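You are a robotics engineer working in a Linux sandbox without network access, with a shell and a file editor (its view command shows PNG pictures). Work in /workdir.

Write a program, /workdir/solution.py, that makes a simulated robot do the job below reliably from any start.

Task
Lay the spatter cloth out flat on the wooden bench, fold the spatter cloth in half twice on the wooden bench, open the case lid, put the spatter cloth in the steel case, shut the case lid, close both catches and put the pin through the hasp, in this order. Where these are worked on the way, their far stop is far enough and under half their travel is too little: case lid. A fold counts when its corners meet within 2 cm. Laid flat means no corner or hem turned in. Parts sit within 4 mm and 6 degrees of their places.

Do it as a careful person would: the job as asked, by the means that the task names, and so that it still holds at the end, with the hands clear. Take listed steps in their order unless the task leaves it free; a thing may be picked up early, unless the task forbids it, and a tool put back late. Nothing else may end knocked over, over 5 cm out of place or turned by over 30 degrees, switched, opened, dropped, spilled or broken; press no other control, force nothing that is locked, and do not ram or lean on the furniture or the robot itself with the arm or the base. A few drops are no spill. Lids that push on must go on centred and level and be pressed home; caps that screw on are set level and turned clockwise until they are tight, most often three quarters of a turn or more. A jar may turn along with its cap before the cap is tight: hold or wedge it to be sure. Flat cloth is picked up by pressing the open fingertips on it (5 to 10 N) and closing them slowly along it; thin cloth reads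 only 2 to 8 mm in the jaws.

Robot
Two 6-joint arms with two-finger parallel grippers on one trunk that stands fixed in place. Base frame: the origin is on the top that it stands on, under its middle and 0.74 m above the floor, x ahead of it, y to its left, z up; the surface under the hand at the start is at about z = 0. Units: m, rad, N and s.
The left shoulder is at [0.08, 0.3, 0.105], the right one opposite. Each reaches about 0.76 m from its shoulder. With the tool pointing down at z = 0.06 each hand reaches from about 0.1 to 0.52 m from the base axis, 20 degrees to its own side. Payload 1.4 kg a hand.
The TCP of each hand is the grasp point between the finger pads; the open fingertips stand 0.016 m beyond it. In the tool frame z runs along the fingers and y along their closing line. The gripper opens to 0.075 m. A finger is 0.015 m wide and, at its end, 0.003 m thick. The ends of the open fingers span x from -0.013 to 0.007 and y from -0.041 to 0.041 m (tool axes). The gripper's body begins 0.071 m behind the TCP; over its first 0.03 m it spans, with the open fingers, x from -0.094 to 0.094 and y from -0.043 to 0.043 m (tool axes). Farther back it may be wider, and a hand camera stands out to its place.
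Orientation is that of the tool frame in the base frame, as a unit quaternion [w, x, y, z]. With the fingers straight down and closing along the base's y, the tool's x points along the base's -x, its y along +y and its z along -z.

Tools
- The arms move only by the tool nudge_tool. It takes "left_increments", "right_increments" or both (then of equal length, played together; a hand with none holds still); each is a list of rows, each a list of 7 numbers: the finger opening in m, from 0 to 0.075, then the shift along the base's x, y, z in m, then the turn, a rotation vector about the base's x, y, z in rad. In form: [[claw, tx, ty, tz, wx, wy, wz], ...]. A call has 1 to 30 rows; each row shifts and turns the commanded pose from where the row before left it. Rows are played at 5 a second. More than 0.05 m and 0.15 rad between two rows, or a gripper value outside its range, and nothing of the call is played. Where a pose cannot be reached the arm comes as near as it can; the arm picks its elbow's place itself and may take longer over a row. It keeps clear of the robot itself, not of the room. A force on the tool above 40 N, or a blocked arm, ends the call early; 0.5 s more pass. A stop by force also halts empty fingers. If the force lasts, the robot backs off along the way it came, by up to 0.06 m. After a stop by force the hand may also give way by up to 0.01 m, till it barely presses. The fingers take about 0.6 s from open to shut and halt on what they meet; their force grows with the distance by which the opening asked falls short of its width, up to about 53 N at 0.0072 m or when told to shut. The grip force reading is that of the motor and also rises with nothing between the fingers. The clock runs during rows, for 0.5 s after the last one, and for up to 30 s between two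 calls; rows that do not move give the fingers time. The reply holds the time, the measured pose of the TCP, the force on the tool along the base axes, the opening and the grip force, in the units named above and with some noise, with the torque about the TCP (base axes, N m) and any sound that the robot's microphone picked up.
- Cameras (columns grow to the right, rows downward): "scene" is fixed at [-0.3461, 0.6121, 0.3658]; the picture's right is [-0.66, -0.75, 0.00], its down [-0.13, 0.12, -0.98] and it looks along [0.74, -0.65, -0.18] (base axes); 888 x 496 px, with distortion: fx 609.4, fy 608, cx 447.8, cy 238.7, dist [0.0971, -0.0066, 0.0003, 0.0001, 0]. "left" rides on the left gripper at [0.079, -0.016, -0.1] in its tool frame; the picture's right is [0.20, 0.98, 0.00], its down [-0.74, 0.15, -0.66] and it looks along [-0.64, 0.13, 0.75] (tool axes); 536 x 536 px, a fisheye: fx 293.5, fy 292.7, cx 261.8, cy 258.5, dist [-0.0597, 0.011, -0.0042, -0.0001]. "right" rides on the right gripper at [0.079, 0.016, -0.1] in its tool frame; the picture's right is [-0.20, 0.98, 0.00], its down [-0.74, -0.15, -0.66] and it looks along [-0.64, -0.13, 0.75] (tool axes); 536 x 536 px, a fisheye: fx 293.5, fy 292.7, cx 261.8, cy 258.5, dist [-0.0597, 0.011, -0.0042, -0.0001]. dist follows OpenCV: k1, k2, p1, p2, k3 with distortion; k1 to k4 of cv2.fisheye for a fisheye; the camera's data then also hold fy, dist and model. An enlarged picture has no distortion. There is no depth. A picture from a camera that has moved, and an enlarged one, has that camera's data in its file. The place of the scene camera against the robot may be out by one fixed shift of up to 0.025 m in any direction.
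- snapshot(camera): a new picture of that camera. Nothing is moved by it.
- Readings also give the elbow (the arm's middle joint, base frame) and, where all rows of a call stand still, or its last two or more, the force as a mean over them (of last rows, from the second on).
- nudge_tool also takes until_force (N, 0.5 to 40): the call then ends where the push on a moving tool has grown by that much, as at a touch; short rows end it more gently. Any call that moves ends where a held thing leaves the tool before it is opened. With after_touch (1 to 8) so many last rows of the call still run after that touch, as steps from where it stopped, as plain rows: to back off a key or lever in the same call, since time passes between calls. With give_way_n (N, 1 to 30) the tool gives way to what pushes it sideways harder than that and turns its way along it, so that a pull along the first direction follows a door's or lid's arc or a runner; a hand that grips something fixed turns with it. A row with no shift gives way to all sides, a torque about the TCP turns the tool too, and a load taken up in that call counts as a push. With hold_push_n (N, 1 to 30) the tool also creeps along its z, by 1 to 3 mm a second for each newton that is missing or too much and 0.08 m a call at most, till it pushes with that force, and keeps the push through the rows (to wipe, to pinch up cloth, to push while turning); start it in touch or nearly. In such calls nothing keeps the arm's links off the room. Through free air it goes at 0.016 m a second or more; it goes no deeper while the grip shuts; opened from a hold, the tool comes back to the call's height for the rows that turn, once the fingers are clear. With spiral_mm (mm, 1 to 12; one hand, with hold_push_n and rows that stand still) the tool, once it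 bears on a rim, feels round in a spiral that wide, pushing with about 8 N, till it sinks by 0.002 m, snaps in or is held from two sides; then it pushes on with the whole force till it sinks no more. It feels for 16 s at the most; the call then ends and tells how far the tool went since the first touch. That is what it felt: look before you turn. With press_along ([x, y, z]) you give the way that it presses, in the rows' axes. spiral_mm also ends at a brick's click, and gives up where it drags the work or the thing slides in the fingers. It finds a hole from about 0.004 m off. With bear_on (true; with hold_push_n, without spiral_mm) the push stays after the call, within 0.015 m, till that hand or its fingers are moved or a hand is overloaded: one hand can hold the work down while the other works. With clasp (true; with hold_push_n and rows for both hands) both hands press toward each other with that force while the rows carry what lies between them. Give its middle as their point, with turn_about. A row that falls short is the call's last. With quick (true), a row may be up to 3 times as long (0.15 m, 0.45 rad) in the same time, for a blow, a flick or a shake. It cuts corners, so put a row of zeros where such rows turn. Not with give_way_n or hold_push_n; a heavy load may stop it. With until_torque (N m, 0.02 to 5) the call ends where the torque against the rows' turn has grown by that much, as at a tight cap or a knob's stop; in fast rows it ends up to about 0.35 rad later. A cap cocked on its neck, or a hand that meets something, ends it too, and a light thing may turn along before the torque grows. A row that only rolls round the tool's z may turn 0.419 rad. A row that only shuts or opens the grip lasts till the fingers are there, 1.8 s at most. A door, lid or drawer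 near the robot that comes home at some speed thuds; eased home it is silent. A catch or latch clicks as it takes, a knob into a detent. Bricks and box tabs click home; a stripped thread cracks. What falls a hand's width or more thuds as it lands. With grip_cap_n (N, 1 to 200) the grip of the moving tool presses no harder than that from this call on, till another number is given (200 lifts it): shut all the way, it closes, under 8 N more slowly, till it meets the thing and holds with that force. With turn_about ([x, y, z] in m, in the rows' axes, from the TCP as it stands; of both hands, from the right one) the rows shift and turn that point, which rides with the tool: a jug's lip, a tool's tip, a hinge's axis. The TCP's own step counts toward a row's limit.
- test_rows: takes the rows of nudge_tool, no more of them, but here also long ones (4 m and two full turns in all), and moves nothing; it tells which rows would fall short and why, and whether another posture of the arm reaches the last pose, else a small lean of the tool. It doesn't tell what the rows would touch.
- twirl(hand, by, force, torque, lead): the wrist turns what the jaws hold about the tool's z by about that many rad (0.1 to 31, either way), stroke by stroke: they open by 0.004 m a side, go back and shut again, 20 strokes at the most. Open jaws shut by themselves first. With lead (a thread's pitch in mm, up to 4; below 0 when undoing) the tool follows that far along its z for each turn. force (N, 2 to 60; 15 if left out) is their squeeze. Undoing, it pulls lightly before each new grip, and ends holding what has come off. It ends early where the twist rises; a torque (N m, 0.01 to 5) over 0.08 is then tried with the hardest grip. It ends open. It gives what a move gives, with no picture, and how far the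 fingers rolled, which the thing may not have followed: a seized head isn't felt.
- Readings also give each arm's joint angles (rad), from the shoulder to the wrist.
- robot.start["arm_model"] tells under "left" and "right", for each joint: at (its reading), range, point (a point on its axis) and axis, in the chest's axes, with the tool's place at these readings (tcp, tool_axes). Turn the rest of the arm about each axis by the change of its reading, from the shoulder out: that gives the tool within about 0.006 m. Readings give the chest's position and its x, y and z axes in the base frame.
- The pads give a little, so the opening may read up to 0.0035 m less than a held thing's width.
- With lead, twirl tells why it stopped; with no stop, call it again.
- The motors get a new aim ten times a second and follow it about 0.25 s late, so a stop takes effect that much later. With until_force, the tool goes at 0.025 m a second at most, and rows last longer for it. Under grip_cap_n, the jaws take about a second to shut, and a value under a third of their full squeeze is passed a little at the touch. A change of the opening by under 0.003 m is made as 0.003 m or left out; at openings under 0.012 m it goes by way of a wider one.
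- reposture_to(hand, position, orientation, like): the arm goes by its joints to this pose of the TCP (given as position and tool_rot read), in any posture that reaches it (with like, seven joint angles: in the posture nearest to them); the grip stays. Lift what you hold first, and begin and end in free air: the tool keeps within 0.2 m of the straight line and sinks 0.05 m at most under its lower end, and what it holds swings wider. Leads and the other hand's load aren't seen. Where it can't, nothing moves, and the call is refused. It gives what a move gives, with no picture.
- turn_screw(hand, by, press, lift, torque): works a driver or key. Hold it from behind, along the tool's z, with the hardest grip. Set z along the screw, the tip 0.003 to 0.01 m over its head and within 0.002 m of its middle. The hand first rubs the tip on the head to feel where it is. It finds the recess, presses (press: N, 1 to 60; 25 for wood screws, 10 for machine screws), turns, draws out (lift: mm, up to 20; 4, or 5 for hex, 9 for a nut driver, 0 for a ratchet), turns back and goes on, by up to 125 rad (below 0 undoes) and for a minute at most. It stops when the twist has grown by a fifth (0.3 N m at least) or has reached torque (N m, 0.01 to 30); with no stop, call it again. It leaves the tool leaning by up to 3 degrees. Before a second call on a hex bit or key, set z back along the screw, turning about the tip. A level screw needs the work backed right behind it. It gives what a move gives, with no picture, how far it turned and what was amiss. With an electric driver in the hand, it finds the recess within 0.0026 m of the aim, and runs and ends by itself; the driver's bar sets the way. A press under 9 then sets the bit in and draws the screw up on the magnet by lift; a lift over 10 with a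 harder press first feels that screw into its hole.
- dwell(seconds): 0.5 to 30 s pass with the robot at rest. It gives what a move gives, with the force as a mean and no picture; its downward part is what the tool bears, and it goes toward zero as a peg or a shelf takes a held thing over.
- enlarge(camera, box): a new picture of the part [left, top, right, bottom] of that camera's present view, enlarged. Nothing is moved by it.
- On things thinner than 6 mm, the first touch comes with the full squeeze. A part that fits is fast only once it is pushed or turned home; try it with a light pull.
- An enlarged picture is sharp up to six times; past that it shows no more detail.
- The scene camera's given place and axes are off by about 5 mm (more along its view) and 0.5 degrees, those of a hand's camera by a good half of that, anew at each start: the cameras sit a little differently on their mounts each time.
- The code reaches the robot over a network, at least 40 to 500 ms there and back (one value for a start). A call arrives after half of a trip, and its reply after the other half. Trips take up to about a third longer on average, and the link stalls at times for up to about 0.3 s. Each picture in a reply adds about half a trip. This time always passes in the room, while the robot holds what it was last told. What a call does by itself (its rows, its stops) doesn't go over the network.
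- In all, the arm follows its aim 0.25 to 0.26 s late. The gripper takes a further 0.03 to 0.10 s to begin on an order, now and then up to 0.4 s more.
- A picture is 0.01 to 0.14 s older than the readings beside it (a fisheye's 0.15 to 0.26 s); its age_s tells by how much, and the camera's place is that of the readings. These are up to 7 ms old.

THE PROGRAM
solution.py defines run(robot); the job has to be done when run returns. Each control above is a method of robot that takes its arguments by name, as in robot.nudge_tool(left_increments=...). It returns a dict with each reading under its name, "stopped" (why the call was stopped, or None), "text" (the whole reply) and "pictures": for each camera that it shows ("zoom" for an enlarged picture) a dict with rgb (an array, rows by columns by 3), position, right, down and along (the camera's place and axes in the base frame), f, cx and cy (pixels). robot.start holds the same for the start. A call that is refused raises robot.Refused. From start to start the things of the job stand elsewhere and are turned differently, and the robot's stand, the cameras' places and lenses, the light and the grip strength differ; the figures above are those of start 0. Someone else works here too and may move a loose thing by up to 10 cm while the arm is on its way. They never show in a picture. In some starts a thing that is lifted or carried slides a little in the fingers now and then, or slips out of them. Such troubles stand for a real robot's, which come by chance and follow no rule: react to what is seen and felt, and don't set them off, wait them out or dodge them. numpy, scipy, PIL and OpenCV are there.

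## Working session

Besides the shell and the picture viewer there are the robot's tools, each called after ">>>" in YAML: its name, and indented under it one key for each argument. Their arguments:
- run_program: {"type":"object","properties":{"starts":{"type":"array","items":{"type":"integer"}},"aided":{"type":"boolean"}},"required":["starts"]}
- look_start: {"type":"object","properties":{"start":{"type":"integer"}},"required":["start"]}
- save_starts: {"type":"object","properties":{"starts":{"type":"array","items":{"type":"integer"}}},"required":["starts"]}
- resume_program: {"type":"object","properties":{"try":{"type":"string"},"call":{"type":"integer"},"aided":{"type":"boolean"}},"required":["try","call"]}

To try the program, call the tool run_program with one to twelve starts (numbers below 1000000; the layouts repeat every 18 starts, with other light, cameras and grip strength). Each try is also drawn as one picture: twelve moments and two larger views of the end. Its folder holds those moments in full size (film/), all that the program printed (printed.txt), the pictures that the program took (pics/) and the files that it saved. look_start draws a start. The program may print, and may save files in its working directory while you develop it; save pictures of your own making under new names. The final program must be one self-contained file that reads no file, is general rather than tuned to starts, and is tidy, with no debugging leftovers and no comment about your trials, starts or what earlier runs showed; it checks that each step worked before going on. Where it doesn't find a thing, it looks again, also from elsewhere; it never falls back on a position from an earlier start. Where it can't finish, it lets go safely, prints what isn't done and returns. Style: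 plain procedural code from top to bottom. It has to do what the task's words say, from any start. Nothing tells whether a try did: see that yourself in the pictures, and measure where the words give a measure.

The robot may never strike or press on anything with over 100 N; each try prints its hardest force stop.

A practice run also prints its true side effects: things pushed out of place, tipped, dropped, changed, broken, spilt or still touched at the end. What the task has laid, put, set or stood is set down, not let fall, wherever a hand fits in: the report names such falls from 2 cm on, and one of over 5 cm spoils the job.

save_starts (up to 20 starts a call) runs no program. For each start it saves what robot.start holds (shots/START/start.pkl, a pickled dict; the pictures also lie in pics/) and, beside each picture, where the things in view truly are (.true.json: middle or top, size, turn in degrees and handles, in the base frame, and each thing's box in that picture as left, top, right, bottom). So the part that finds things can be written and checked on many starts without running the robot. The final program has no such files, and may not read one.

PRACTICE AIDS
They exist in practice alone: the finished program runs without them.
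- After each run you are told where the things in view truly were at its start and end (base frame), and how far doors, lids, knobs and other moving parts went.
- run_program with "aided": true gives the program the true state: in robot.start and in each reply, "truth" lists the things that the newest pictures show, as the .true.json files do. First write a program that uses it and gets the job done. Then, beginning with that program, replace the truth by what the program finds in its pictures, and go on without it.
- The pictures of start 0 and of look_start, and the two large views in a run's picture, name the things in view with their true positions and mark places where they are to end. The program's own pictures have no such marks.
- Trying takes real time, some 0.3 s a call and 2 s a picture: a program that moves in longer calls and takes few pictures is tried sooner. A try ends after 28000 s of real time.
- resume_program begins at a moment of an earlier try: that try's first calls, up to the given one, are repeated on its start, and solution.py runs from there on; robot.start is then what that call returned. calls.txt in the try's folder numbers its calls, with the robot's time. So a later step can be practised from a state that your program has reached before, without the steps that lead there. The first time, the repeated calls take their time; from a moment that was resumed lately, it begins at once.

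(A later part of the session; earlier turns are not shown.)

```bash
cd /workdir; grep -n "pin\|SHORT\|FAILED\|Failed\|stop" runs/051_start231/log.txt | grep -v "stops so far: 1, the hardest at 40 N$" | awk -F: '$1>900' | head -70 | cut -c1-230; grep -n "stops so far: 1" runs/051_start231/log.txt | head -3 | cut -c1-260
```

```text
933:[605 t=1005 w=2045]     stow/take_packet/close_lightly r 10 tip [-0.0224,-0.4129,0.0134] F [-0.4,0.5,0.2] M [-0.03,0.01,-0.01] w 0.0274 0 stopped in row 2 (right hand): the force on the tool passed its limit at 40 N (the readi
1017:[668 t=1120 w=2256]   view 164 left find_pin/look_over/look_from [[0.064,0.068,0.006],[0.063,0.066,0.018],[0.066,0.057,0.005],[0.063,0.061,0.006]] 0.26 0.026
1018:[668 t=1120 w=2256] pin? [-0.2255,0.0805,0.0075] 0.5834 -162 0.01176
1019:[669 t=1120 w=2257]   view 165 left find_pin/pin_seen/close_up [[0.064,0.068,0.006],[0.063,0.066,0.018],[0.066,0.057,0.005],[0.063,0.061,0.006]] 0.26 0.026
1020:[669 t=1120 w=2257] pin? [-0.2256,0.0799,0.0075] 0.5804 -161 0.01183
1021:[669 t=1120 w=2257] pin [-0.0007,0.0047,-0.0005] -161.1 109
1022:[669 t=1120 w=2258] move_pin left 14.22 [0.036,0.0,-0.6] [-0.2256,0.0799,0.0075] [-0.1006,-0.3,0.0075]
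1025:[672 t=1126 w=2265]   view 166 left take_pin/pin_seen/close_up [[0.064,0.068,0.006],[0.063,0.066,0.018],[0.066,0.057,0.005],[0.063,0.061,0.006]] 0.26 0.026
1026:[672 t=1126 w=2265] pin? [-0.2262,0.0759,0.0075] 0.5155 -161 0.01136
1027:[672 t=1126 w=2265] pin [-0.0014,0.0007,-0.0005] -161.1 109
1032:[677 t=1131 w=2271]   view 167 left bring_pin/move_pin/take_pin [[0.064,0.068,0.006],[0.063,0.066,0.018],[0.066,0.057,0.005],[0.063,0.061,0.006]] 0.26 0.026
1036:[680 t=1134 w=2277] SHORT left [-2.037,0.056,2.183,1.365,-0.3612,0.642] [-0.9313,0.9044,0.9543,1.2267,0.5794,-1.6708] -0.003897
1039:[682 t=1136 w=2281] SHORT left [-2.037,0.056,2.183,1.365,-0.3612,0.642] [-0.9313,0.9044,0.9543,1.2267,0.5794,-1.6708] -0.003897
1042:[684 t=1138 w=2286] SHORT left [-2.037,0.056,2.183,1.365,-0.3612,0.642] [-0.9313,0.9044,0.9543,1.2267,0.5794,-1.6708] -0.003897
1043:[684 t=1138 w=2286] FAILED move_pin
1050:    raise Failed(f"the {hand} arm was kept from its place")
1051:<run_path>.Failed: the left arm was kept from its place
1059:[691 t=1149 w=2302]   view 168 left find_pin/look_over/look_from [[0.064,0.068,0.006],[0.063,0.066,0.018],[0.066,0.057,0.005],[0.063,0.061,0.006]] 0.26 0.026
1060:[691 t=1149 w=2302] pin? [-0.2328,0.0707,0.0075] 0.552 -155 0.01196
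1061:[692 t=1149 w=2303]   view 169 left find_pin/pin_seen/close_up [[0.064,0.068,0.006],[0.063,0.066,0.018],[0.066,0.057,0.005],[0.063,0.061,0.006]] 0.26 0.026
1062:[692 t=1149 w=2303] pin? [-0.233,0.0692,0.0075] 0.6031 -154 0.01242
1063:[692 t=1149 w=2303] pin [-0.0002,0.005,-0.0005] -153.6 117
1064:[692 t=1149 w=2304] move_pin left 19.25 [0.036,-0.5,-0.6] [-0.233,0.0692,0.0075] [-0.1006,-0.3,0.0075]
1067:[695 t=1155 w=2311]   view 170 left take_pin/pin_seen/close_up [[0.064,0.068,0.006],[0.063,0.066,0.018],[0.066,0.057,0.005],[0.063,0.061,0.006]] 0.26 0.026
1068:[695 t=1155 w=2311] pin? [-0.2345,0.0654,0.0075] 0.5029 -154 0.01139
1069:[695 t=1155 w=2311] pin [-0.0018,0.0013,-0.0005] -153.9 117
1074:[700 t=1160 w=2316]   view 171 left bring_pin/move_pin/take_pin [[0.064,0.068,0.006],[0.063,0.066,0.018],[0.066,0.057,0.005],[0.063,0.061,0.006]] 0.26 0.026
1075:[700 t=1160 w=2316] FAILED eads, ways, np.minimum(by_head, by_shank))
1077:  File "solution.py", line 2028, in move_pin
1078:    take_pin(hand, pin, lambda *seen: shank_grip(*seen, *grip))
1080:  File "solution.py", line 1996, in take_pin
1081:    raise Failed("the pin was missed")
1082:<run_path>.Failed: the pin was missed
1089:[706 t=1168 w=2323]   view 172 left find_pin/look_over/look_from [[0.064,0.068,0.006],[0.063,0.066,0.018],[0.066,0.057,0.005],[0.063,0.061,0.006]] 0.26 0.026
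1090:[706 t=1168 w=2323] pin? [-0.2291,0.0647,0.0075] 0.5165 -167 0.009425
1091:[706 t=1168 w=2323] pin? [-0.2318,0.0723,0.0075] 0.491 -150 0.008412
1092:[707 t=1168 w=2324]   view 173 left find_pin/pin_seen/close_up [[0.064,0.068,0.006],[0.063,0.066,0.018],[0.066,0.057,0.005],[0.063,0.061,0.006]] 0.26 0.026
1093:[707 t=1168 w=2324] pin? [-0.2286,0.064,0.0075] 0.5184 -167 0.0101
1094:[707 t=1168 w=2324] pin? [-0.2314,0.0725,0.0075] 0.4651 -149 0.009584
1095:[707 t=1168 w=2324] pin [-0.0002,0.0033,0.0005] -167 111
1096:[707 t=1168 w=2325] move_pin left 4.858 [0.036,0.0,-0.6] [-0.2286,0.064,0.0075] [-0.1006,-0.3,0.0075]
1099:[710 t=1176 w=2332]   view 174 left take_pin/pin_seen/close_up [[0.064,0.068,0.006],[0.063,0.066,0.018],[0.066,0.057,0.005],[0.063,0.061,0.006]] 0.26 0.026
1100:[710 t=1176 w=2332] pin? [-0.2299,0.0654,0.0075] 0.517 -159 0.01138
1101:[710 t=1176 w=2332] pin [-0.0009,0.0027,0.0005] -159.3 111
1110:[719 t=1185 w=2341]   view 175 left bring_pin/move_pin/take_pin [[0.064,0.068,0.006],[0.063,0.066,0.018],[0.066,0.057,0.005],[0.063,0.061,0.006]] 0.26 0.026
1114:[722 t=1188 w=2348] SHORT left [-2.086,0.119,2.178,1.374,-0.3792,0.672] [-0.9313,0.9044,0.9543,1.2267,0.5794,-1.6708] 0.003157
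1117:[724 t=1190 w=2352] SHORT left [-2.086,0.119,2.178,1.374,-0.3792,0.672] [-0.9313,0.9044,0.9543,1.2267,0.5794,-1.6708] 0.003157
1120:[726 t=1192 w=2356] SHORT left [-2.079,0.113,2.176,1.374,-0.3772,0.672] [-0.9313,0.9044,0.9543,1.2267,0.5794,-1.6708] 0.001803
1121:[726 t=1192 w=2356] FAILED move_pin
1128:    raise Failed(f"the {hand} arm was kept from its place")
1129:<run_path>.Failed: the left arm was kept from its place
1137:[732 t=1199 w=2365] SHORT left [-2.077,0.122,2.175,1.374,-0.3772,0.665] [-1.14,-0.2342,1.976,1.3981,0.0236,-0.0272] -0.01305
1139:[733 t=1201 w=2367] SHORT left [-2.035,0.037,2.173,1.377,-0.3732,0.642] [-1.14,-0.2342,1.976,1.3981,0.0236,-0.0272] -0.01819
933:[605 t=1005 w=2045]     stow/take_packet/close_lightly r 10 tip [-0.0224,-0.4129,0.0134] F [-0.4,0.5,0.2] M [-0.03,0.01,-0.01] w 0.0274 0 stopped in row 2 (right hand): the force on the tool passed its limit at 40 N (the readings are from after the stop); 
934:[606 t=1013 w=2061]     stow/take_packet/close_lightly r 9 tip [-0.0221,-0.4137,0.0127] F [-0.2,-0.5,0.2] M [0.02,0.0,0.02] w 0.0042 31.3  stops so far: 1, the hardest at 40 N
939:[608 t=1017 w=2079]     stow/lay_in_case/carry r 19 tip [-0.021,-0.4134,0.2219] F [-0.2,0.0,-0.8] M [0.07,0.01,0.0] w 0.003 53  stops so far: 1, the hardest at 40 N
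```

```bash
cd /workdir; cat src/d_hold.py; ls runs/051_start231 | head; ls runs/051_start231/film
```

```text
# ---------------------------------------------------------------- taking and carrying

HOVER = 0.06
RELEASE = 0.029  # from this height the pinched pleat springs open as it lands


def heading(v):
    return np.arctan2(v[..., 1], v[..., 0])


def level(angle):
    """The level unit vector with this heading."""
    return np.stack([np.cos(angle), np.sin(angle), 0 * angle], -1)


def wrap(angle, period=2 * np.pi):
    return (angle + period / 2) % period - period / 2


def strain(hand, q, grip, want=0.015, **room):
    """A cost that is nil where the arm has room in its joints and round it, and passes 1 where it has too little."""
    return (np.maximum(0.16 - joint_room(q), 0) / 0.09) ** 4 + (
        np.maximum(want - clearance(hand, q, grip, **room), 0) / (want - 0.004)) ** 4


def stance(hand, point, closing, grip, tilt=0.0, toward=(0, 0, 0), camera=(0, 0, 0), **room):
    """The best tool axes for a pinch at a point along the heading `closing`, and their cost.

    The fingertips are level, or by `tilt` the one ahead is higher. If they can, they point down and so far `toward`,
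    and the hand's camera stands out to the side `camera`."""
    yaw, lean = (a.ravel() for a in np.meshgrid(closing + np.radians(np.arange(0, 360, 5)), np.arange(-0.75, 0.8, 0.05)))
    R = hand_axes(yaw, lean)
    cost = size(R[..., 2] * [1, 1, 0] - toward) ** 2 + 8 * wrap(yaw + np.pi / 2 - closing, np.pi) ** 2
    cost += size(np.array(camera)) * (R[..., 0] @ camera < 0)
    R, cost = spin(tilt * level(closing - np.pi / 2)) @ R[cost < 2], cost[cost < 2]
    for rise in (0, HOVER):
        q = joints_at(hand, point + rise * UP, R)
        cost = cost + strain(hand, q, grip, **room) + 0.015 * np.nan_to_num((q[:, 4:] ** 2).sum(1))
    return R[np.argmin(cost)], cost.min()


def stances(points, closings, grip, tilts, cameras_out=0):
    """The tool axes for hands that pinch at the same time and keep clear of each other, and the greater cost."""
    axes, costs, other = {}, {}, False
    for hand in ("left", "right", "left"):
        across = points[OTHER[hand]] - points[hand]
        toward = unit(across) * max(0, 6 * (0.205 - size(across)))
        axes[hand], costs[hand] = stance(hand, points[hand], closings[hand], grip, tilts[hand], toward,
                                         -cameras_out * unit(across), other=other)
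        other = joints_at(hand, points[hand] + HOVER / 2 * UP, axes[hand])
    return axes, max(costs.values())


def hover(hand, point, R, opening):
    travel(hand, joints_at(hand, point + HOVER * UP, R), grip=opening)


def bear_down(points, push):
    """From above them, set the fingertips on these points and press."""
    follow({hand: line(hand, point + 0.012 * UP) for hand, point in points.items()}, 0.02)
    settle({hand: point + 0.009 * UP for hand, point in points.items()}, 0.002)
    shift(points, -0.012 * UP, 0.007)
    play({hand: [[S.grip[hand], 0, 0, 0, 0, 0, 0]] * 5 for hand in points}, hold_push_n=push, press_along=[0, 0, -1])


def pinch(points, push=7):
    """From above it, press the open fingertips on the cloth and close them along it. True if cloth is then held."""
    bear_down(points, push)
    for hand in points: look(hand)  # dev
    for _ in range(3):
        steps = np.arange(0, max(map(width, points)) - 0.003, 0.004)[::-1]
        rows = [[opening, 0, 0, 0, 0, 0, 0] for opening in [*steps, 0]]
        if not play(dict.fromkeys(points, rows), hold_push_n=push, press_along=[0, 0, -1]):
            break
    S.held.update({hand: tip_pose(hand)[1] for hand in points})
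    S.touched.update({hand: tip_pose(hand)[0][2] for hand in points})
    ease(points, 0.015)
    for hand in points: look(hand); note("pinched", hand, width(hand))  # dev
    return all(map(holds, points))


def undo_pinch(hands, opening, push=7):
    """Press pinched cloth back on the bench and open the fingertips along it, so that it lies flat again."""
    bear_down({hand: tip_pose(hand)[0] * [1, 1, 0] for hand in hands}, push)
    rows = [[step, 0, 0, 0, 0, 0, 0] for step in np.arange(0.012, opening, 0.004)]
    play(dict.fromkeys(hands, rows), hold_push_n=push, press_along=[0, 0, -1])
    shift(hands, 0.09 * UP, 0.04)


def holds(hand):
    return width(hand) > 0.00025


def ease(hands, height, within=0.006):
    """Take the push off the bench."""
    aims = {hand: tip_pose(hand)[0] * [1, 1, 0] + height * UP for hand in hands}
    shift(hands, (0.012 + height) * UP)
    settle(aims, within)


def plan_carry(hand, route, beside):
    """Joint readings that take the fingertips along a route, the jaws kept square to the cloth as the arm allows."""
    start, R = tip_pose(hand)
    points = through([start, *route], 6)
    turning = Rotation.from_matrix(S.held[hand] @ R.T).as_rotvec()
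    wishes = spin(np.linspace(0, 1, len(points))[:, None] * turning) @ R
    path = [joints(hand)]
    for k, (point, wish) in enumerate(zip(points[1:], wishes[1:]), 1):
        hem, other = np.cross(wish[:, 1], UP), beside is not None and beside[k]
        for spread in (0.4, 0.12, 0.03):
            tries = spin(np.linspace(0, spread, 120)[:, None] * S.random.normal(size=(120, 3))) @ R
            q = joints_at(hand, point, tries)
            cost = 0.6 * angle_between(tries, wish) ** 2 + 2 * size(hem @ (tries - wish)) ** 2 + 0.2 * size(q - path[-1]) ** 2
            best = np.argmin(np.nan_to_num(cost + strain(hand, q, S.grip[hand], 0.02, other=other), nan=1e9))
            R = tries[best]
        path.append(q[best])


def carry(routes, step=0.02, **options):
    """Take the hands along their routes, turning them to the axes in S.held."""
    paths = {}
    for hand in ("left", "right", "left") if len(routes) > 1 else routes:
        paths[hand] = plan_carry(hand, routes[hand], paths.get(OTHER[hand]))
    for hand, path in paths.items():  # dev
        note("carry", hand, "room", joint_room(path).min(), "clear", clearance(hand, path, 0, other=paths.get(OTHER[hand], False)).min(), "jump", abs(np.diff(path, axis=0)).max(), "z", forward(hand, path[-1])[1][:, 2].round(2), "y", forward(hand, path[-1])[1][:, 1].round(2))  # dev
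    return follow({hand: through(path, 4) for hand, path in paths.items()}, step, **options)


def turn_held(hands, angle):
    S.held.update({hand: turn(2, wrap(angle)) @ S.held[hand] for hand in hands})


def between_hands():
    return tip_pose("right")[0] - tip_pose("left")[0]


def abreast(x, y, z, span):
    """Places for the two hands side by side about a point of the bench's frame."""
    return {hand: at_bench(x, y + SIDE[hand] * span / 2, z) for hand in SIDE}


def stretch(most):
    """Move the hands apart till the cloth between them is taut. Returns how far apart they then are."""
    way = unit(between_hands())
    while size(between_hands()) < most:
        stopped = play({hand: [[0, *(-0.003 * SIDE[hand] * way), 0, 0, 0], [0] * 7, [0] * 7] for hand in SIDE})
        pull = np.subtract(S.reply["left_force"], S.reply["right_force"]) @ way / 2
        note("span", size(between_hands()), "pull", pull)  # dev
        if stopped or pull > 3:
            break
    return size(between_hands())


def let_go(hands, opening=0.06):
    """Open the fingers where they are and lift them clear."""
    fingers(hands, [0.012, opening / 2, opening, opening])
    aims = {hand: tip_pose(hand)[0] + 0.07 * UP for hand in hands}
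    carry({hand: [aim] for hand, aim in aims.items()})
    for hand, aim in aims.items():
        if tip_pose(hand)[0][2] < aim[2] - 0.03:  # the robot stops both hands when one comes too near to its base
            carry({hand: [aim + [0.03, 0, 0]]})


def put_down():
    """Lower what the hands hold till it rests on something, and let go of it."""
    for hand in SIDE:
        if S.grip[hand] == 0 and holds(hand):
            shift([hand], -max(tip_pose(hand)[0][2] - 0.02, 0.001) * UP, 0.02, until_force=8)
    for hand in SIDE:
        fingers([hand], [max(S.grip[hand], 0.04)] * 2, grip_cap_n=200)
        if tip_pose(hand)[0][2] < 0.15:
            shift([hand], 0.07 * UP)


@contextlib.contextmanager
def another_try():
    """If the steps within fail, put down what is held and go on."""
    try:
        yield
    except (Failed, S.robot.Refused):
        note("FAILED", traceback.format_exc()[-400:])  # dev
        put_down()
calls.txt
film
film.png
log.pkl
log.txt
pics
printed.txt
solution.py
00_0s.png
01_54s.png
02_100s.png
03_173s.png
04_240s.png
05_377s.png
06_523s.png
07_722s.png
08_806s.png
09_969s.png
10_1066s.png
11_1204s.png
```

```bash
cd /workdir; for d in runs/*_start*; do s=${d##*start}; if [ -f $d/log.txt ]; then grep -H "\] move_pin\|kept from its place$" $d/log.txt | sed "s/^/L$((s%18)) /" | cut -c1-170; fi; done | sort -V | awk '{print}' | head -90
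```

```text
L0 runs/047_start198/log.txt:[432 t=726 w=1465] move_pin left 0.9694 [0.027,3.1416,0.0] [-0.2435,0.0097,0.0075] [-0.2024,-0.22,0.0075]
L0 runs/047_start198/log.txt:[482 t=786 w=1552] move_pin right 1.048 [0.027,3.1416,0.2] [-0.1455,-0.1381,0.0075] [-0.2024,-0.3,0.0075]
L1 runs/042_start109/log.txt:[380 t=743 w=1698] move_pin left 1.005 [0.027,3.1416,0.2] [-0.1912,-0.0233,0.0075] [-0.1003,-0.26,0.0075]
L1 runs/043_start109/log.txt:[426 t=842 w=2106] move_pin left 0.9961 [0.027,3.1416,0.2] [-0.1909,-0.0233,0.0075] [-0.1003,-0.26,0.0075]
L1 runs/045_start109/log.txt:[347 t=679 w=1695] move_pin left 0.9951 [0.027,3.1416,0.2] [-0.1923,-0.0219,0.0075] [-0.1003,-0.26,0.0075]
L1 runs/045_start109/log.txt:[368 t=713 w=1745] move_pin left 0.9587 [0.027,3.1416,0.0] [-0.1807,-0.0037,0.0075] [-0.1503,-0.22,0.0075]
L1 runs/047_start199/log.txt:[455 t=874 w=1749] move_pin right 0.9788 [0.027,0.0,0.0] [-0.1938,-0.0217,0.0075] [-0.1509,-0.3,0.0075]
L1 runs/047_start199/log.txt:[462 t=891 w=1771] move_pin right 2.138 [0.027,-0.5,0.6] [-0.143,-0.0007,0.0075] [-0.1509,-0.3,0.0075]
L2 runs/044_start110/log.txt:[8 t=9 w=18] move_pin left 0.8022 [0.027,0.0,0.0] [-0.168,-0.1304,0.0075] [-0.1793,-0.08,0.0075]
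L2 runs/045_start110/log.txt:<run_path>.Failed: the right arm was kept from its place
L2 runs/045_start110/log.txt:[8 t=9 w=17] move_pin left 0.8021 [0.027,0.0,0.0] [-0.1686,-0.1304,0.0075] [-0.1793,-0.08,0.0075]
L2 runs/051_start218/log.txt:[55 t=104 w=156] move_pin left 0.802 [0.027,0.0,0.0] [-0.1682,-0.1322,0.0075] [-0.1805,-0.08,0.0075]
L2 runs/051_start218/log.txt:[456 t=822 w=1693] move_pin right 0.9615 [0.027,3.1416,0.2] [-0.1834,-0.0772,0.0075] [-0.1005,-0.3,0.0075]
L3 runs/021_start3/log.txt:[98 t=203 w=337] FAILED the left arm was kept from its place
L3 runs/021_start3/log.txt:[108 t=232 w=369] FAILED the left arm was kept from its place
L3 runs/021_start3/log.txt:[118 t=262 w=401] FAILED the left arm was kept from its place
L3 runs/042_start111/log.txt:[430 t=696 w=1571] move_pin left 1.001 [0.027,0.0,0.2] [-0.2429,-0.0286,0.0075] [-0.1507,-0.17,0.0075]
L3 runs/047_start201/log.txt:[355 t=618 w=1228] move_pin left 0.9915 [0.027,0.0,0.2] [-0.2425,-0.0283,0.0075] [-0.1516,-0.17,0.0075]
L4 runs/043_start4/log.txt:[338 t=620 w=1532] move_pin right 0.9679 [0.027,3.1416,0.0] [-0.219,0.0367,0.0075] [-0.2533,-0.3,0.0075]
L4 runs/051_start220/log.txt:[399 t=723 w=1431] move_pin right 0.9663 [0.027,3.1416,0.0] [-0.2199,0.0331,0.0075] [-0.2514,-0.3,0.0075]
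L5 runs/042_start5/log.txt:[461 t=780 w=1621] move_pin right 0.9855 [0.027,0.0,0.0] [-0.2135,-0.0839,0.0075] [-0.0998,-0.3,0.0075]
L6 runs/042_start6/log.txt:[437 t=788 w=1728] move_pin left 1.021 [0.027,3.1416,0.2] [-0.1802,0.1324,0.0075] [-0.2035,-0.26,0.0075]
L6 runs/043_start6/log.txt:[351 t=625 w=1650] move_pin right 1.019 [0.027,3.1416,0.4] [-0.1854,0.1338,0.0075] [-0.2535,-0.26,0.0075]
L6 runs/043_start6/log.txt:[371 t=653 w=1685] move_pin right 1.019 [0.027,3.1416,0.4] [-0.1841,0.1343,0.0075] [-0.2535,-0.26,0.0075]
L6 runs/043_start6/log.txt:[391 t=680 w=1722] move_pin left 1.011 [0.027,3.1416,0.2] [-0.1817,0.1323,0.0075] [-0.2035,-0.26,0.0075]
L6 runs/047_start204/log.txt:[356 t=595 w=1274] move_pin right 1.017 [0.027,3.1416,0.4] [-0.1839,0.1321,0.0075] [-0.2519,-0.26,0.0075]
L6 runs/047_start204/log.txt:[376 t=625 w=1309] move_pin left 1.006 [0.027,3.1416,0.2] [-0.1837,0.1312,0.0075] [-0.2019,-0.26,0.0075]
L7 runs/042_start115/log.txt:[413 t=695 w=1596] move_pin right 0.9371 [0.027,3.1416,0.2] [-0.1642,0.1251,0.0075] [-0.2526,-0.22,0.0075]
L7 runs/047_start205/log.txt:[425 t=727 w=1429] move_pin right 0.9064 [0.027,3.1416,0.2] [-0.1636,0.1246,0.0075] [-0.2523,-0.22,0.0075]
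L8 runs/032_start8/log.txt:<run_path>.Failed: the right arm was kept from its place
L8 runs/032_start8/log.txt:<run_path>.Failed: the right arm was kept from its place
L8 runs/042_start116/log.txt:[383 t=627 w=1462] move_pin left 0.9602 [0.027,3.1416,0.0] [-0.1743,-0.1518,0.0075] [-0.1501,-0.26,0.0075]
L8 runs/047_start206/log.txt:[590 t=1041 w=2207] move_pin left 0.9504 [0.027,3.1416,0.0] [-0.1734,-0.1513,0.0075] [-0.1503,-0.26,0.0075]
L8 runs/051_start224/log.txt:[473 t=850 w=1807] move_pin left 0.9522 [0.027,3.1416,0.0] [-0.1732,-0.1536,0.0075] [-0.1007,-0.26,0.0075]
L9 runs/042_start117/log.txt:[11 t=12 w=23] move_pin right 1.123 [0.036,0.0,0.0] [-0.0744,-0.176,0.0075] [-0.19,-0.04,0.0075]
L9 runs/042_start117/log.txt:[437 t=727 w=1609] move_pin left 0.9701 [0.027,3.1416,0.2] [-0.1898,-0.042,0.0075] [-0.1505,-0.26,0.0075]
L9 runs/046_start117/log.txt:[11 t=12 w=22] move_pin right 1.125 [0.036,0.0,0.0] [-0.075,-0.1758,0.0075] [-0.19,-0.04,0.0075]
L9 runs/047_start207/log.txt:[55 t=97 w=182] move_pin right 1.109 [0.036,0.0,0.0] [-0.0729,-0.1768,0.0075] [-0.19,-0.04,0.0075]
L9 runs/050_start207/log.txt:[11 t=14 w=23] move_pin right 1.108 [0.036,0.0,0.0] [-0.0728,-0.1772,0.0075] [-0.19,-0.04,0.0075]
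L9 runs/051_start225/log.txt:[55 t=114 w=167] move_pin right 1.159 [0.036,0.0,-0.2] [-0.0741,-0.172,0.0075] [-0.19,-0.08,0.0075]
L9 runs/051_start225/log.txt:[510 t=1062 w=2160] move_pin left 0.9694 [0.027,3.1416,0.2] [-0.1897,-0.0769,0.0075] [-0.1994,-0.26,0.0075]
L11 runs/051_start227/log.txt:[439 t=830 w=1704] move_pin right 1.119 [0.027,3.1416,0.2] [-0.1858,-0.0464,0.0075] [-0.1007,-0.3,0.0075]
L12 runs/042_start120/log.txt:[436 t=687 w=1420] move_pin left 0.958 [0.027,3.1416,0.2] [-0.1634,0.0244,0.0075] [-0.2025,-0.22,0.0075]
L13 runs/020_start13/log.txt:<run_path>.Failed: the right arm was kept from its place
L13 runs/042_start121/log.txt:<run_path>.Failed: the right arm was kept from its place
L13 runs/042_start121/log.txt:<run_path>.Failed: the right arm was kept from its place
L13 runs/042_start121/log.txt:[14 t=18 w=27] move_pin right 2.641 [0.036,-0.5,-0.2] [-0.0763,-0.1792,0.0075] [-0.19,-0.08,0.0075]
L13 runs/042_start121/log.txt:[439 t=734 w=1471] move_pin left 0.9744 [0.027,3.1416,0.2] [-0.1854,-0.0806,0.0075] [-0.2029,-0.3,0.0075]
L13 runs/043_start121/log.txt:[14 t=17 w=40] move_pin right 2.862 [0.036,-0.5,-0.2] [-0.0763,-0.179,0.0075] [-0.19,-0.08,0.0075]
L13 runs/045_start121/log.txt:[14 t=17 w=34] move_pin right 3.237 [0.036,-0.5,-0.2] [-0.0763,-0.1786,0.0075] [-0.19,-0.08,0.0075]
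L13 runs/047_start211/log.txt:<run_path>.Failed: the right arm was kept from its place
L13 runs/047_start211/log.txt:[56 t=92 w=179] move_pin right 1.85 [0.036,-0.5,0.0] [-0.0763,-0.1845,0.0075] [-0.19,-0.08,0.0075]
L13 runs/047_start211/log.txt:[405 t=720 w=1455] move_pin left 0.9545 [0.027,3.1416,0.2] [-0.1856,-0.0846,0.0075] [-0.2047,-0.3,0.0075]
L13 runs/050_start211/log.txt:[14 t=25 w=32] move_pin right 2.058 [0.036,-0.5,-0.2] [-0.0773,-0.1815,0.0075] [-0.19,-0.08,0.0075]
L13 runs/051_start229/log.txt:[55 t=91 w=138] move_pin right 1.826 [0.036,-0.5,0.0] [-0.0781,-0.1848,0.0075] [-0.19,-0.08,0.0075]
L13 runs/051_start229/log.txt:[421 t=730 w=1524] move_pin left 0.9573 [0.027,3.1416,0.2] [-0.19,-0.0858,0.0075] [-0.205,-0.3,0.0075]
L14 runs/042_start14/log.txt:[476 t=768 w=1500] move_pin right 0.9321 [0.027,3.1416,0.2] [-0.1877,0.0463,0.0075] [-0.1503,-0.26,0.0075]
L14 runs/051_start230/log.txt:[566 t=963 w=1886] move_pin right 1.003 [0.027,3.1416,0.2] [-0.1851,0.0475,0.0075] [-0.1492,-0.26,0.0075]
L15 runs/051_start231/log.txt:<run_path>.Failed: the left arm was kept from its place
L15 runs/051_start231/log.txt:<run_path>.Failed: the left arm was kept from its place
L15 runs/051_start231/log.txt:[669 t=1120 w=2258] move_pin left 14.22 [0.036,0.0,-0.6] [-0.2256,0.0799,0.0075] [-0.1006,-0.3,0.0075]
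L15 runs/051_start231/log.txt:[692 t=1149 w=2304] move_pin left 19.25 [0.036,-0.5,-0.6] [-0.233,0.0692,0.0075] [-0.1006,-0.3,0.0075]
L15 runs/051_start231/log.txt:[707 t=1168 w=2325] move_pin left 4.858 [0.036,0.0,-0.6] [-0.2286,0.064,0.0075] [-0.1006,-0.3,0.0075]
L16 runs/042_start16/log.txt:[406 t=733 w=1706] move_pin left 1.858 [0.027,0.5,0.4] [-0.1604,0.0178,0.0075] [-0.1008,-0.26,0.0075]
L16 runs/042_start16/log.txt:[423 t=753 w=1737] move_pin left 6.983 [0.036,0.5,0.2] [-0.1647,0.0854,0.0075] [-0.1008,-0.26,0.0075]
L16 runs/045_start16/log.txt:[349 t=604 w=1523] move_pin left 1.847 [0.027,0.5,0.4] [-0.1616,0.0175,0.0075] [-0.1008,-0.26,0.0075]
L16 runs/051_start232/log.txt:[349 t=567 w=1213] move_pin left 1.844 [0.027,0.5,0.4] [-0.1607,0.0191,0.0075] [-0.1007,-0.26,0.0075]
L17 runs/042_start17/log.txt:[354 t=703 w=1341] move_pin left 0.9997 [0.027,0.0,0.0] [-0.2604,-0.0867,0.0075] [-0.1004,-0.26,0.0075]
L17 runs/047_start215/log.txt:[528 t=958 w=2098] move_pin left 0.9842 [0.027,0.0,0.0] [-0.2611,-0.0867,0.0075] [-0.1006,-0.26,0.0075]
L17 runs/051_start233/log.txt:[366 t=706 w=1533] move_pin left 0.9959 [0.027,0.0,0.0] [-0.2585,-0.086,0.0075] [-0.0997,-0.26,0.0075]
```

```bash
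cd /workdir; sed -n 1022,1042p runs/051_start231/log.txt | cut -c1-200; sed -n 925,936p runs/051_start231/log.txt | cut -c1-330; grep -n "^679\|^680\|^ *679\|^ *680" runs/051_start231/calls.txt | cut -c1-400; cat src/dev.py
```

```text
[669 t=1120 w=2258] move_pin left 14.22 [0.036,0.0,-0.6] [-0.2256,0.0799,0.0075] [-0.1006,-0.3,0.0075]
[670 t=1122 w=2260]     take_pin/park/travel r 1 tip [-0.0514,-0.4204,0.1762] F [0.1,-0.1,0.9] M [-0.02,0.01,0.02] w 0.0749 0.1  stops so far: 1, the hardest at 40 N
[671 t=1126 w=2264]     move_pin/take_pin/travel l 14 tip [-0.2592,0.0707,0.0553] F [-0.4,-0.5,1.3] M [0.01,0.02,0.02] w 0.0304 0  stops so far: 1, the hardest at 40 N
[672 t=1126 w=2265]   view 166 left take_pin/pin_seen/close_up [[0.064,0.068,0.006],[0.063,0.066,0.018],[0.066,0.057,0.005],[0.063,0.061,0.006]] 0.26 0.026
[672 t=1126 w=2265] pin? [-0.2262,0.0759,0.0075] 0.5155 -161 0.01136
[672 t=1126 w=2265] pin [-0.0014,0.0007,-0.0005] -161.1 109
[673 t=1127 w=2266]     move_pin/take_pin/go l 2 tip [-0.2562,0.0661,0.0251] F [-0.1,1.1,0.8] M [0.05,0.0,0.04] w 0.0304 0  stops so far: 1, the hardest at 40 N
[674 t=1128 w=2267]     bring_pin/move_pin/take_pin/settle l 1 tip [-0.2559,0.0656,0.024] F [-0.4,0.2,0.0] M [0.01,0.0,0.0] w 0.0304 0  stops so far: 1, the hardest at 40 N
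[675 t=1129 w=2268]     bring_pin/move_pin/take_pin/shift l 3 tip [-0.2562,0.0647,0.0082] F [-0.1,-0.1,1.5] M [0.03,0.01,0.0] w 0.0304 0.1  stops so far: 1, the hardest at 40 N
[676 t=1131 w=2270]     bring_pin/move_pin/take_pin/fingers l 7 tip [-0.2554,0.0654,0.0073] F [0.6,-0.4,-0.1] M [0.0,0.0,-0.03] w 0.0046 53  stops so far: 1, the hardest at 40 N
[677 t=1131 w=2271]   view 167 left bring_pin/move_pin/take_pin [[0.064,0.068,0.006],[0.063,0.066,0.018],[0.066,0.057,0.005],[0.063,0.061,0.006]] 0.26 0.026
[678 t=1132 w=2273]     pin_the_hasp/bring_pin/move_pin/shift l 4 tip [-0.2545,0.0666,0.0551] F [-0.3,0.2,-1.3] M [-0.02,0.03,0.03] w 0.0046 52.7  stops so far: 1, the hardest at 40 N
[679 t=1134 w=2276]     move_pin/set_down/travel l 30 tip [-0.255,0.0573,0.0582] F [0.1,0.9,-0.4] M [0.03,-0.01,-0.02] w 0.0046 52.7  stops so far: 1, the hardest at 40 N
[680 t=1134 w=2277]     move_pin/set_down/travel l 6 tip [-0.255,0.0573,0.0582] F [0.2,-0.4,-1.3] M [0.01,-0.05,-0.01] w 0.0046 53.1  stops so far: 1, the hardest at 40 N
[680 t=1134 w=2277] SHORT left [-2.037,0.056,2.183,1.365,-0.3612,0.642] [-0.9313,0.9044,0.9543,1.2267,0.5794,-1.6708] -0.003897
[681 t=1135 w=2280]     move_pin/set_down/travel l 30 tip [-0.255,0.0573,0.0582] F [-0.4,0.1,-1.3] M [-0.01,-0.02,-0.02] w 0.0046 53.1  stops so far: 1, the hardest at 40 N
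[682 t=1136 w=2281]     move_pin/set_down/travel l 3 tip [-0.255,0.0573,0.0582] F [0.1,0.0,-0.5] M [0.0,0.03,-0.02] w 0.0046 52.6  stops so far: 1, the hardest at 40 N
[682 t=1136 w=2281] SHORT left [-2.037,0.056,2.183,1.365,-0.3612,0.642] [-0.9313,0.9044,0.9543,1.2267,0.5794,-1.6708] -0.003897
[683 t=1137 w=2285]     move_pin/set_down/travel l 30 tip [-0.255,0.0573,0.0582] F [-0.1,0.0,-0.8] M [0.04,0.0,-0.06] w 0.0046 53.1  stops so far: 1, the hardest at 40 N
[684 t=1138 w=2286]     move_pin/set_down/travel l 2 tip [-0.255,0.0573,0.0582] F [-0.7,0.0,-0.1] M [0.01,0.01,-0.04] w 0.0046 53.4  stops so far: 1, the hardest at 40 N
[684 t=1138 w=2286] SHORT left [-2.037,0.056,2.183,1.365,-0.3612,0.642] [-0.9313,0.9044,0.9543,1.2267,0.5794,-1.6708] -0.003897
[598 t=1000 w=2038]     stow/take_packet/settle r 1 tip [-0.0226,-0.4394,0.036] F [0.4,0.6,1.1] M [0.02,0.02,-0.02] w 0.0319 0.1 
[599 t=1001 w=2039]     stow/take_packet/go r 4 tip [-0.0222,-0.4162,0.0149] F [1.4,-4.0,2.8] M [-0.05,-0.01,0.02] w 0.0319 0.1 
[600 t=1002 w=2040]     stow/take_packet/settle r 1 tip [-0.022,-0.416,0.0146] F [0.6,-5.7,5.2] M [-0.12,-0.03,-0.03] w 0.0319 0 
[601 t=1003 w=2040]     stow/take_packet/settle r 1 tip [-0.0214,-0.4155,0.0143] F [0.0,-5.8,6.4] M [-0.11,-0.01,0.01] w 0.0319 0.2 
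[602 t=1004 w=2041]     stow/take_packet/settle r 1 tip [-0.0214,-0.415,0.0142] F [0.1,-5.8,6.9] M [-0.13,-0.01,-0.02] w 0.0319 0 
[603 t=1004 w=2042]     stow/take_packet/settle r 1 tip [-0.0206,-0.4149,0.0141] F [0.1,-7.2,8.5] M [-0.19,-0.04,-0.07] w 0.0319 0 
[604 t=1004 w=2043]   view 149 right run/stow/take_packet [[0.05,-0.27,0.002],[0.053,-0.276,0.009],[0.057,-0.281,0.001],[0.047,-0.275,0.001]] 0.27 0.017
[604 t=1004 w=2043] STATE round 0.27 0.017 [[0.05,-0.27,0.002],[0.053,-0.276,0.009],[0.057,-0.281,0.001],[0.047,-0.275,0.001]] pairs mm [10.0,12.0,6.0,10.0,13.0,10.0]
[605 t=1005 w=2045]     stow/take_packet/close_lightly r 10 tip [-0.0224,-0.4129,0.0134] F [-0.4,0.5,0.2] M [-0.03,0.01,-0.01] w 0.0274 0 stopped in row 2 (right hand): the force on the tool passed its limit at 40 N (the readings are from after the stop); the commanded pose is now the measured one stops so far: 1, the hardest at
[606 t=1013 w=2061]     stow/take_packet/close_lightly r 9 tip [-0.0221,-0.4137,0.0127] F [-0.2,-0.5,0.2] M [0.02,0.0,0.02] w 0.0042 31.3  stops so far: 1, the hardest at 40 N
[607 t=1013 w=2063]   view 150 right stow/take_packet/close_lightly [[0.05,-0.27,0.002],[0.053,-0.275,0.01],[0.057,-0.281,0.001],[0.047,-0.275,0.001]] 0.26 0.021
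[607 t=1013 w=2063] STATE closed 0.26 0.021 [[0.05,-0.27,0.002],[0.053,-0.275,0.01],[0.057,-0.281,0.001],[0.047,-0.275,0.001]] pairs mm [10.0,12.0,6.0,12.0,13.0,11.0]
679:679 1133.5 s nudge_tool
680:680 1134.3 s nudge_tool


import pickle, time, traceback, collections
LOG = []; TXT = []; D = SimpleNamespace(calls=0, t0=time.time(), truth={}, start=None, case0=None)
def fmt(x):
    if isinstance(x, (np.ndarray, list, tuple)):
        try: return str(np.round(np.array(x, float), 4).tolist()).replace(' ', '')
        except Exception: return str(x)
    return f'{x:.4g}' if isinstance(x, (float, np.floating)) else str(x)
def note(*a):
    TXT.append(f'[{D.calls} t={S.reply["clock"]:.0f} w={time.time()-D.t0:.0f}] ' + ' '.join(map(fmt, a)))
def keep_view(view):
    v = dict(view); v['png'] = cv2.imencode('.jpg', v.pop('rgb'), [cv2.IMWRITE_JPEG_QUALITY, 97, cv2.IMWRITE_JPEG_SAMPLING_FACTOR, cv2.IMWRITE_JPEG_SAMPLING_FACTOR_444])[1]; v['call'] = D.calls; v['truth'] = dict(D.truth); v['case'] = S.case
    v['where'] = [f.name for f in traceback.extract_stack()[-7:-2] if f.name[0] != '<']; v['errors'] = S.errors[view['hand']] if view.get('hand') in SIDE else None
    LOG.append(v)
    t = D.truth['spatter cloth']
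    note('  view', len(LOG) - 1, view.get('hand'), '/'.join(v['where'][-3:]), in_bench(true_corners()).round(3), t['lies_open'], t['top_z'])
BLANK = dict(now=-1, centre=[0, 0, 0], yaw=0, own_corners=np.zeros((4, 3)), lies_open=-1, top_z=-1)
def take_truth(r):
    for t in (r.get('truth') or [])[::-1]:
        if t['name'] == 'steel case':
            k = [k for k in t if k.startswith('top') and np.size(t[k]) == 3]
            if not k: continue
            t = dict(t, centre=t[k[0]])
        D.truth[t['name']] = {**BLANK, **t}
    if D.case0 is None and D.truth['steel case'] is not BLANK: D.case0 = np.array(D.truth['steel case']['centre']) * [1, 1, 0]
class Proxy:
    def __init__(self, robot):
        self.r = robot; self.start = robot.start; self.Refused = robot.Refused
        D.truth = {k: BLANK for k in ('spatter cloth', 'steel case', 'case lid', 'locking pin')}; take_truth(robot.start)
    def __getattr__(self, name):
        def call(**kw):
            if S.reply['clock'] > LIMIT and not getattr(D, 'over', 0): D.over = 1; raise RuntimeError('time')
            r = getattr(self.r, name)(**kw); D.calls += 1; take_truth(r)
            if 'left_position' in r:
                S.reply = r
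                where = '/'.join(f.name for f in traceback.extract_stack()[-6:-1] if f.name not in ('play', 'follow', 'run', 'main', '<module>'))
                extra = [l for l in r['text'].split('\n') if l and not l.startswith(('left', 'right', 'chest', 'clock'))]
                for h in SIDE:
                    if h + '_increments' in kw or kw.get('hand') == h or name == 'dwell':
                        note('   ', where, h[0], len(kw.get(h + '_increments', [])), 'tip', in_bench(tip_pose(h)[0]), 'F', r[h + '_force'], 'M', r[h + '_moment'], 'w', r[h + '_grip_width'], r[h + '_grip_force'], r['stopped'] or '', *extra)
            return r
        return call
def dump():
    pickle.dump(dict(views=LOG, state={k: v for k, v in vars(S).items() if k not in ('robot', 'reply', 'random')}, start=D.start, case0=D.case0), open('log.pkl', 'wb'))
    open('log.txt', 'w').write('\n'.join(TXT) + '\n')
def scene(tag=''):
    v = dict(S.robot.snapshot(camera='scene')['pictures']['scene']); keep_view(v)
main, LIMIT = run, 1250
def run(robot):
    robot = Proxy(robot)
    try: main(robot)
    except Exception:
        TXT.append(traceback.format_exc()); print(traceback.format_exc()[-200:])
    finally: dump()
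def in_truth(p):
    return at_bench(*(np.array(p, float) - (0 if D.case0 is None else D.case0)).T)
def true_corners():
    return in_truth(D.truth['spatter cloth']['own_corners'])
def state(tag):
    T=D.truth['spatter cloth']; c=in_bench(true_corners())
    note('STATE',tag,T['lies_open'],T['top_z'],c.round(3),'pairs mm',[round(1000*size(c[i]-c[j])) for i,j in ((0,1),(3,2),(0,3),(1,2),(0,2),(1,3))]); LOG[-1]['tag']=str(tag)
def truth_of(p):
    d=size((true_corners()-p)[:,:2]); return f'c{d.argmin()}:{1000*d.min():.0f}'
def dev_resume(robot, keep_case=False):
    import zlib, base64
    S.reply=robot.start
    robot.start=dict(robot.start,pictures={h:robot.snapshot(camera=h)['pictures'][h] for h in SIDE}); begin(robot)
    saved=pickle.loads(zlib.decompress(base64.b64decode(SAVED)))
    D.start=min(saved,key=lambda s:min(size(np.array(saved[s]['q'])-joints(h)).min() for h in SIDE))
    vars(S).update(saved[D.start]['state']); D.case0=saved[D.start]['case0']; S.lid_open=False
    if not keep_case: S.case=S.bench
    S.grip={h:(width(h) if width(h)>.01 else 0) for h in SIDE}; note('resumed',D.start,time.time()%10000)
def dev_start(robot):
    import zlib, base64
    begin(robot); saved=pickle.loads(zlib.decompress(base64.b64decode(SAVED)))
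    far=lambda s:size(np.array(saved[s]['scene'])-robot.start['pictures']['scene']['position'])
    D.start=min(saved,key=far)
    if far(D.start)>1e-4: D.start=-1; find_case()
    else:
        st=saved[D.start]['state']; S.errors=st['errors']; S.case=S.bench=st['bench']; D.case0=saved[D.start]['case0']
        for hand in SIDE: shift([hand], [-0.08, 0, 0.02]); park(hand)
    note('start',D.start); S.near={hand:near_edge(hand) for hand in SIDE}; clear_lane()
def true_box():
    c=true_corners()*[1,1,0]; return c[np.argsort((heading(c-c.mean(0))-S.bench[2]-np.pi/2)%(2*np.pi))]
```

```bash
cd /workdir; python3 /tmp/k6.py 045 046 047 048 049 050 051 2>&1 | cut -c1-200; grep -n "PATIENCE" src/*.py
```

```text
 10 045 16   strip  19 top  16 M2    5  165 cl 3.8 otop 42 ttop 106 dx   6   5   8 hangz   7 tipz 4.9 4.3 hem-tip 78 | [0.1571,0.1553] 0.9779
 11 047 210  strip   8 top  15 M2    0  175 cl 4.0 otop 41 ttop 102 dx   7   9   2 hangz   6 tipz 8.9 7.4 hem-tip 82 | [0.1604,0.1584] 0.9675
 11 051 233  strip   6 top  16 M2    2  159 cl 3.7 otop 40 ttop 103 dx  -2  -4   2 hangz   8 tipz 8.7 7.2 hem-tip 84 | [0.1589,0.1578] 0.9694
 12 047 201  strip  10 top  16 M2    3  170 cl 4.5 otop 40 ttop 103 dx   5   4  -1 hangz   5 tipz 9.4 7.7 hem-tip 79 | [0.1587,0.1586] 0.9704
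 12 046 16   strip   8 top  15 M2    4  166 cl 3.7 otop 41 ttop 103 dx  -2  -3   1 hangz   8 tipz 8.8 8.7 hem-tip 79 | [0.1576,0.1613] 0.9611
 12 051 218  strip   8 top  16 M2    3  171 cl 4.0 otop 44 ttop 101 dx  -2  -4  -2 hangz   8 tipz 8.2 9.3 hem-tip 84 | [0.1574,0.1588] 0.9734
 12 046 4    strip   8 top  17 M2    1  160 cl 4.4 otop 39 ttop 105 dx   4  -4  -4 hangz   6 tipz 8.7 7.3 hem-tip 80 | [0.1554,0.1594] 0.9719
 12 047 202  strip  12 top  19 M2    2  162 cl 4.7 otop 41 ttop 103 dx  -0   4   0 hangz   6 tipz 8.5 9.3 hem-tip 78 | [0.1595,0.1593] 0.9595
 12 047 215  strip   4 top  14 M2    0  171 cl 3.8 otop 41 ttop 104 dx   8  -3   0 hangz   8 tipz 9.1 10.4 hem-tip 93 | [0.1603,0.1576] 0.9684
 13 051 224  strip   7 top  19 M2   -2  167 cl 3.9 otop 42 ttop 102 dx   0  -7 -10 hangz   3 tipz 9.1 8.3 hem-tip 74 | [0.1568,0.1583] 0.951
 13 051 231  strip  11 top  17 M2    3  166 cl 3.8 otop 39 ttop 102 dx   0  -0   3 hangz  11 tipz 8.9 9.2 hem-tip 81 | [0.1605,0.1555] 0.9677
 13 046 109  strip  20 top  18 M2    4  166 cl 4.3 otop 44 ttop 105 dx  10   8   8 hangz   8 tipz 9.0 6.4 hem-tip 76 | [0.1593,0.1582] 0.9623
 14 051 230  strip   8 top  17 M2    1  161 cl 3.8 otop 44 ttop 105 dx   3   2   1 hangz  10 tipz 8.9 7.2 hem-tip 86 | [0.1584,0.1575] 0.9661
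 14 051 220  strip   5 top  18 M2    1  162 cl 4.7 otop 42 ttop 106 dx   6   0  -1 hangz   6 tipz 9.5 7.0 hem-tip 79 | [0.1599,0.1607] 0.9438
 14 051 225  strip   9 top  18 M2   -1  166 cl 4.4 otop 45 ttop 102 dx   6   2  -2 hangz   9 tipz 9.7 9.8 hem-tip 70 | [0.1596,0.1582] 0.9751
 14 047 199  strip   6 top  18 M2   -1  162 cl 4.3 otop 42 ttop 104 dx  -2  -5  -5 hangz   8 tipz 8.1 8.6 hem-tip 76 | [0.155,0.1617] 0.9559
 14 047 205  strip   7 top  18 M2    5  166 cl 3.6 otop 43 ttop 104 dx  -2   6   4 hangz   5 tipz 8.7 8.1 hem-tip 86 | [0.1588,0.1586] 0.9557
 14 046 120  strip   8 top  20 M2    4  159 cl 3.9 otop 42 ttop 105 dx   0   6   1 hangz   5 tipz 8.2 9.2 hem-tip 85 | [0.1598,0.1581] 0.952
 15 047 206  strip   5 top  20 M2   -1  167 cl 4.2 otop 42 ttop 101 dx   2  -6   0 hangz   4 tipz 8.9 7.8 hem-tip 81 | [0.1584,0.1605] 0.9653
 16 045 109  strip  10 top  31 M2    3  160 cl 3.6 otop 42 ttop 108 dx  -0  -0   2 hangz   8 tipz 4.3 3.9 hem-tip 77 | [0.1558,0.1603] 0.9536
 17 051 229  strip  12 top  29 M2   -0  162 cl 3.4 otop 43 ttop 106 dx  -4   0  -1 hangz  14 tipz 9.6 7.2 hem-tip 82 | [0.1628,0.1573] 0.953
 18 051 232  strip   9 top  23 M2    6  168 cl 3.9 otop 42 ttop 108 dx   1  -2   1 hangz  12 tipz 8.3 8.4 hem-tip 77 | [0.1568,0.1594] 0.9622
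 18 046 0    strip   7 top  24 M2    2  168 cl 3.5 otop 45 ttop 104 dx   0  -4  -2 hangz  11 tipz 7.8 10.0 hem-tip 88 | [0.1583,0.1576] 0.9738
 19 047 211  strip   9 top  24 M2   -2  159 cl 5.2 otop 44 ttop 103 dx  -4  -8  -6 hangz   4 tipz 8.6 9.1 hem-tip 78 | [0.1589,0.1582] 0.9485
 28 051 226  strip   9 top  32 M2    9  153 cl 4.3 otop 39 ttop 111 dx   1   0   8 hangz  36 tipz 8.5 8.1 hem-tip 82 | [0.1609,0.1629] 0.9345
 29 051 227  strip   9 top  30 M2    5  154 cl 6.5 otop 38 ttop 106 dx   0   2   8 hangz  28 tipz 9.9 8.3 hem-tip 78 | [0.1634,0.164] 0.9333
 30 047 204  strip  26 top  25 M2    2  160 cl 4.2 otop 44 ttop 104 dx  18  12   9 hangz   6 tipz 9.2 8.3 hem-tip 78 | [0.1557,0.1581] 0.9643
 33 047 198  strip  33 top  20 M2    0  160 cl 4.6 otop 44 ttop 107 dx  10  10   8 hangz   9 tipz 8.5 6.1 hem-tip 79 | [0.1608,0.1573] 0.9643
 47 046 117  strip  28 top  30 M2    3  189 cl 3.3 otop 35 ttop 96 dx   8 -12   6 hangz  21 tipz 8.6 8.7 hem-tip 70 | [0.1675,0.1552] 0.9007
 48 045 10   strip   7 top  34 M2   -6  154 cl 4.2 otop 46 ttop 103 dx   2  -2 -16 hangz  29 tipz 3.9 4.6 hem-tip 83 | [0.1579,0.1785] 0.8529
127 046 10   strip   7 top  26 M2    1  157 cl 4.1 otop 42 ttop 107 dx   2  -3  -1 hangz   9 tipz 8.5 5.8 hem-tip 82 | [0.1559,0.1629] 0.9131
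134 045 108  strip   5 top  27 M2    3  163 cl 4.1 otop 45 ttop 107 dx   4   6   3 hangz  10 tipz 4.8 5.1 hem-tip 82 | [0.1588,0.1617] 0.9482
140 045 0    strip  11 top  30 M2  -15  167 cl 3.2 otop 40 ttop 107 dx  13 -24 -25 hangz  29 tipz 5.0 10.5 hem-tip 70 | [0.155,0.1666] 0.9093
191 046 115  strip  10 top  34 M2   -9  196 cl 3.0 otop 42 ttop 98 dx   2  12   8 hangz   7 tipz 8.1 8.6 hem-tip 62 | [0.1904,0.1631] 0.8693
233 046 116  strip   8 top  50 M2  -18  169 cl 3.4 otop 37 ttop 103 dx   6   4 -22 hangz  21 tipz 9.1 9.5 hem-tip 83 | [0.236,0.1539] 0.9541
src/f_flat.py:207:PATIENCE = 1500  # by this time on the clock the cloth is given up
src/f_flat.py:314:        if S.reply["clock"] > PATIENCE:
```

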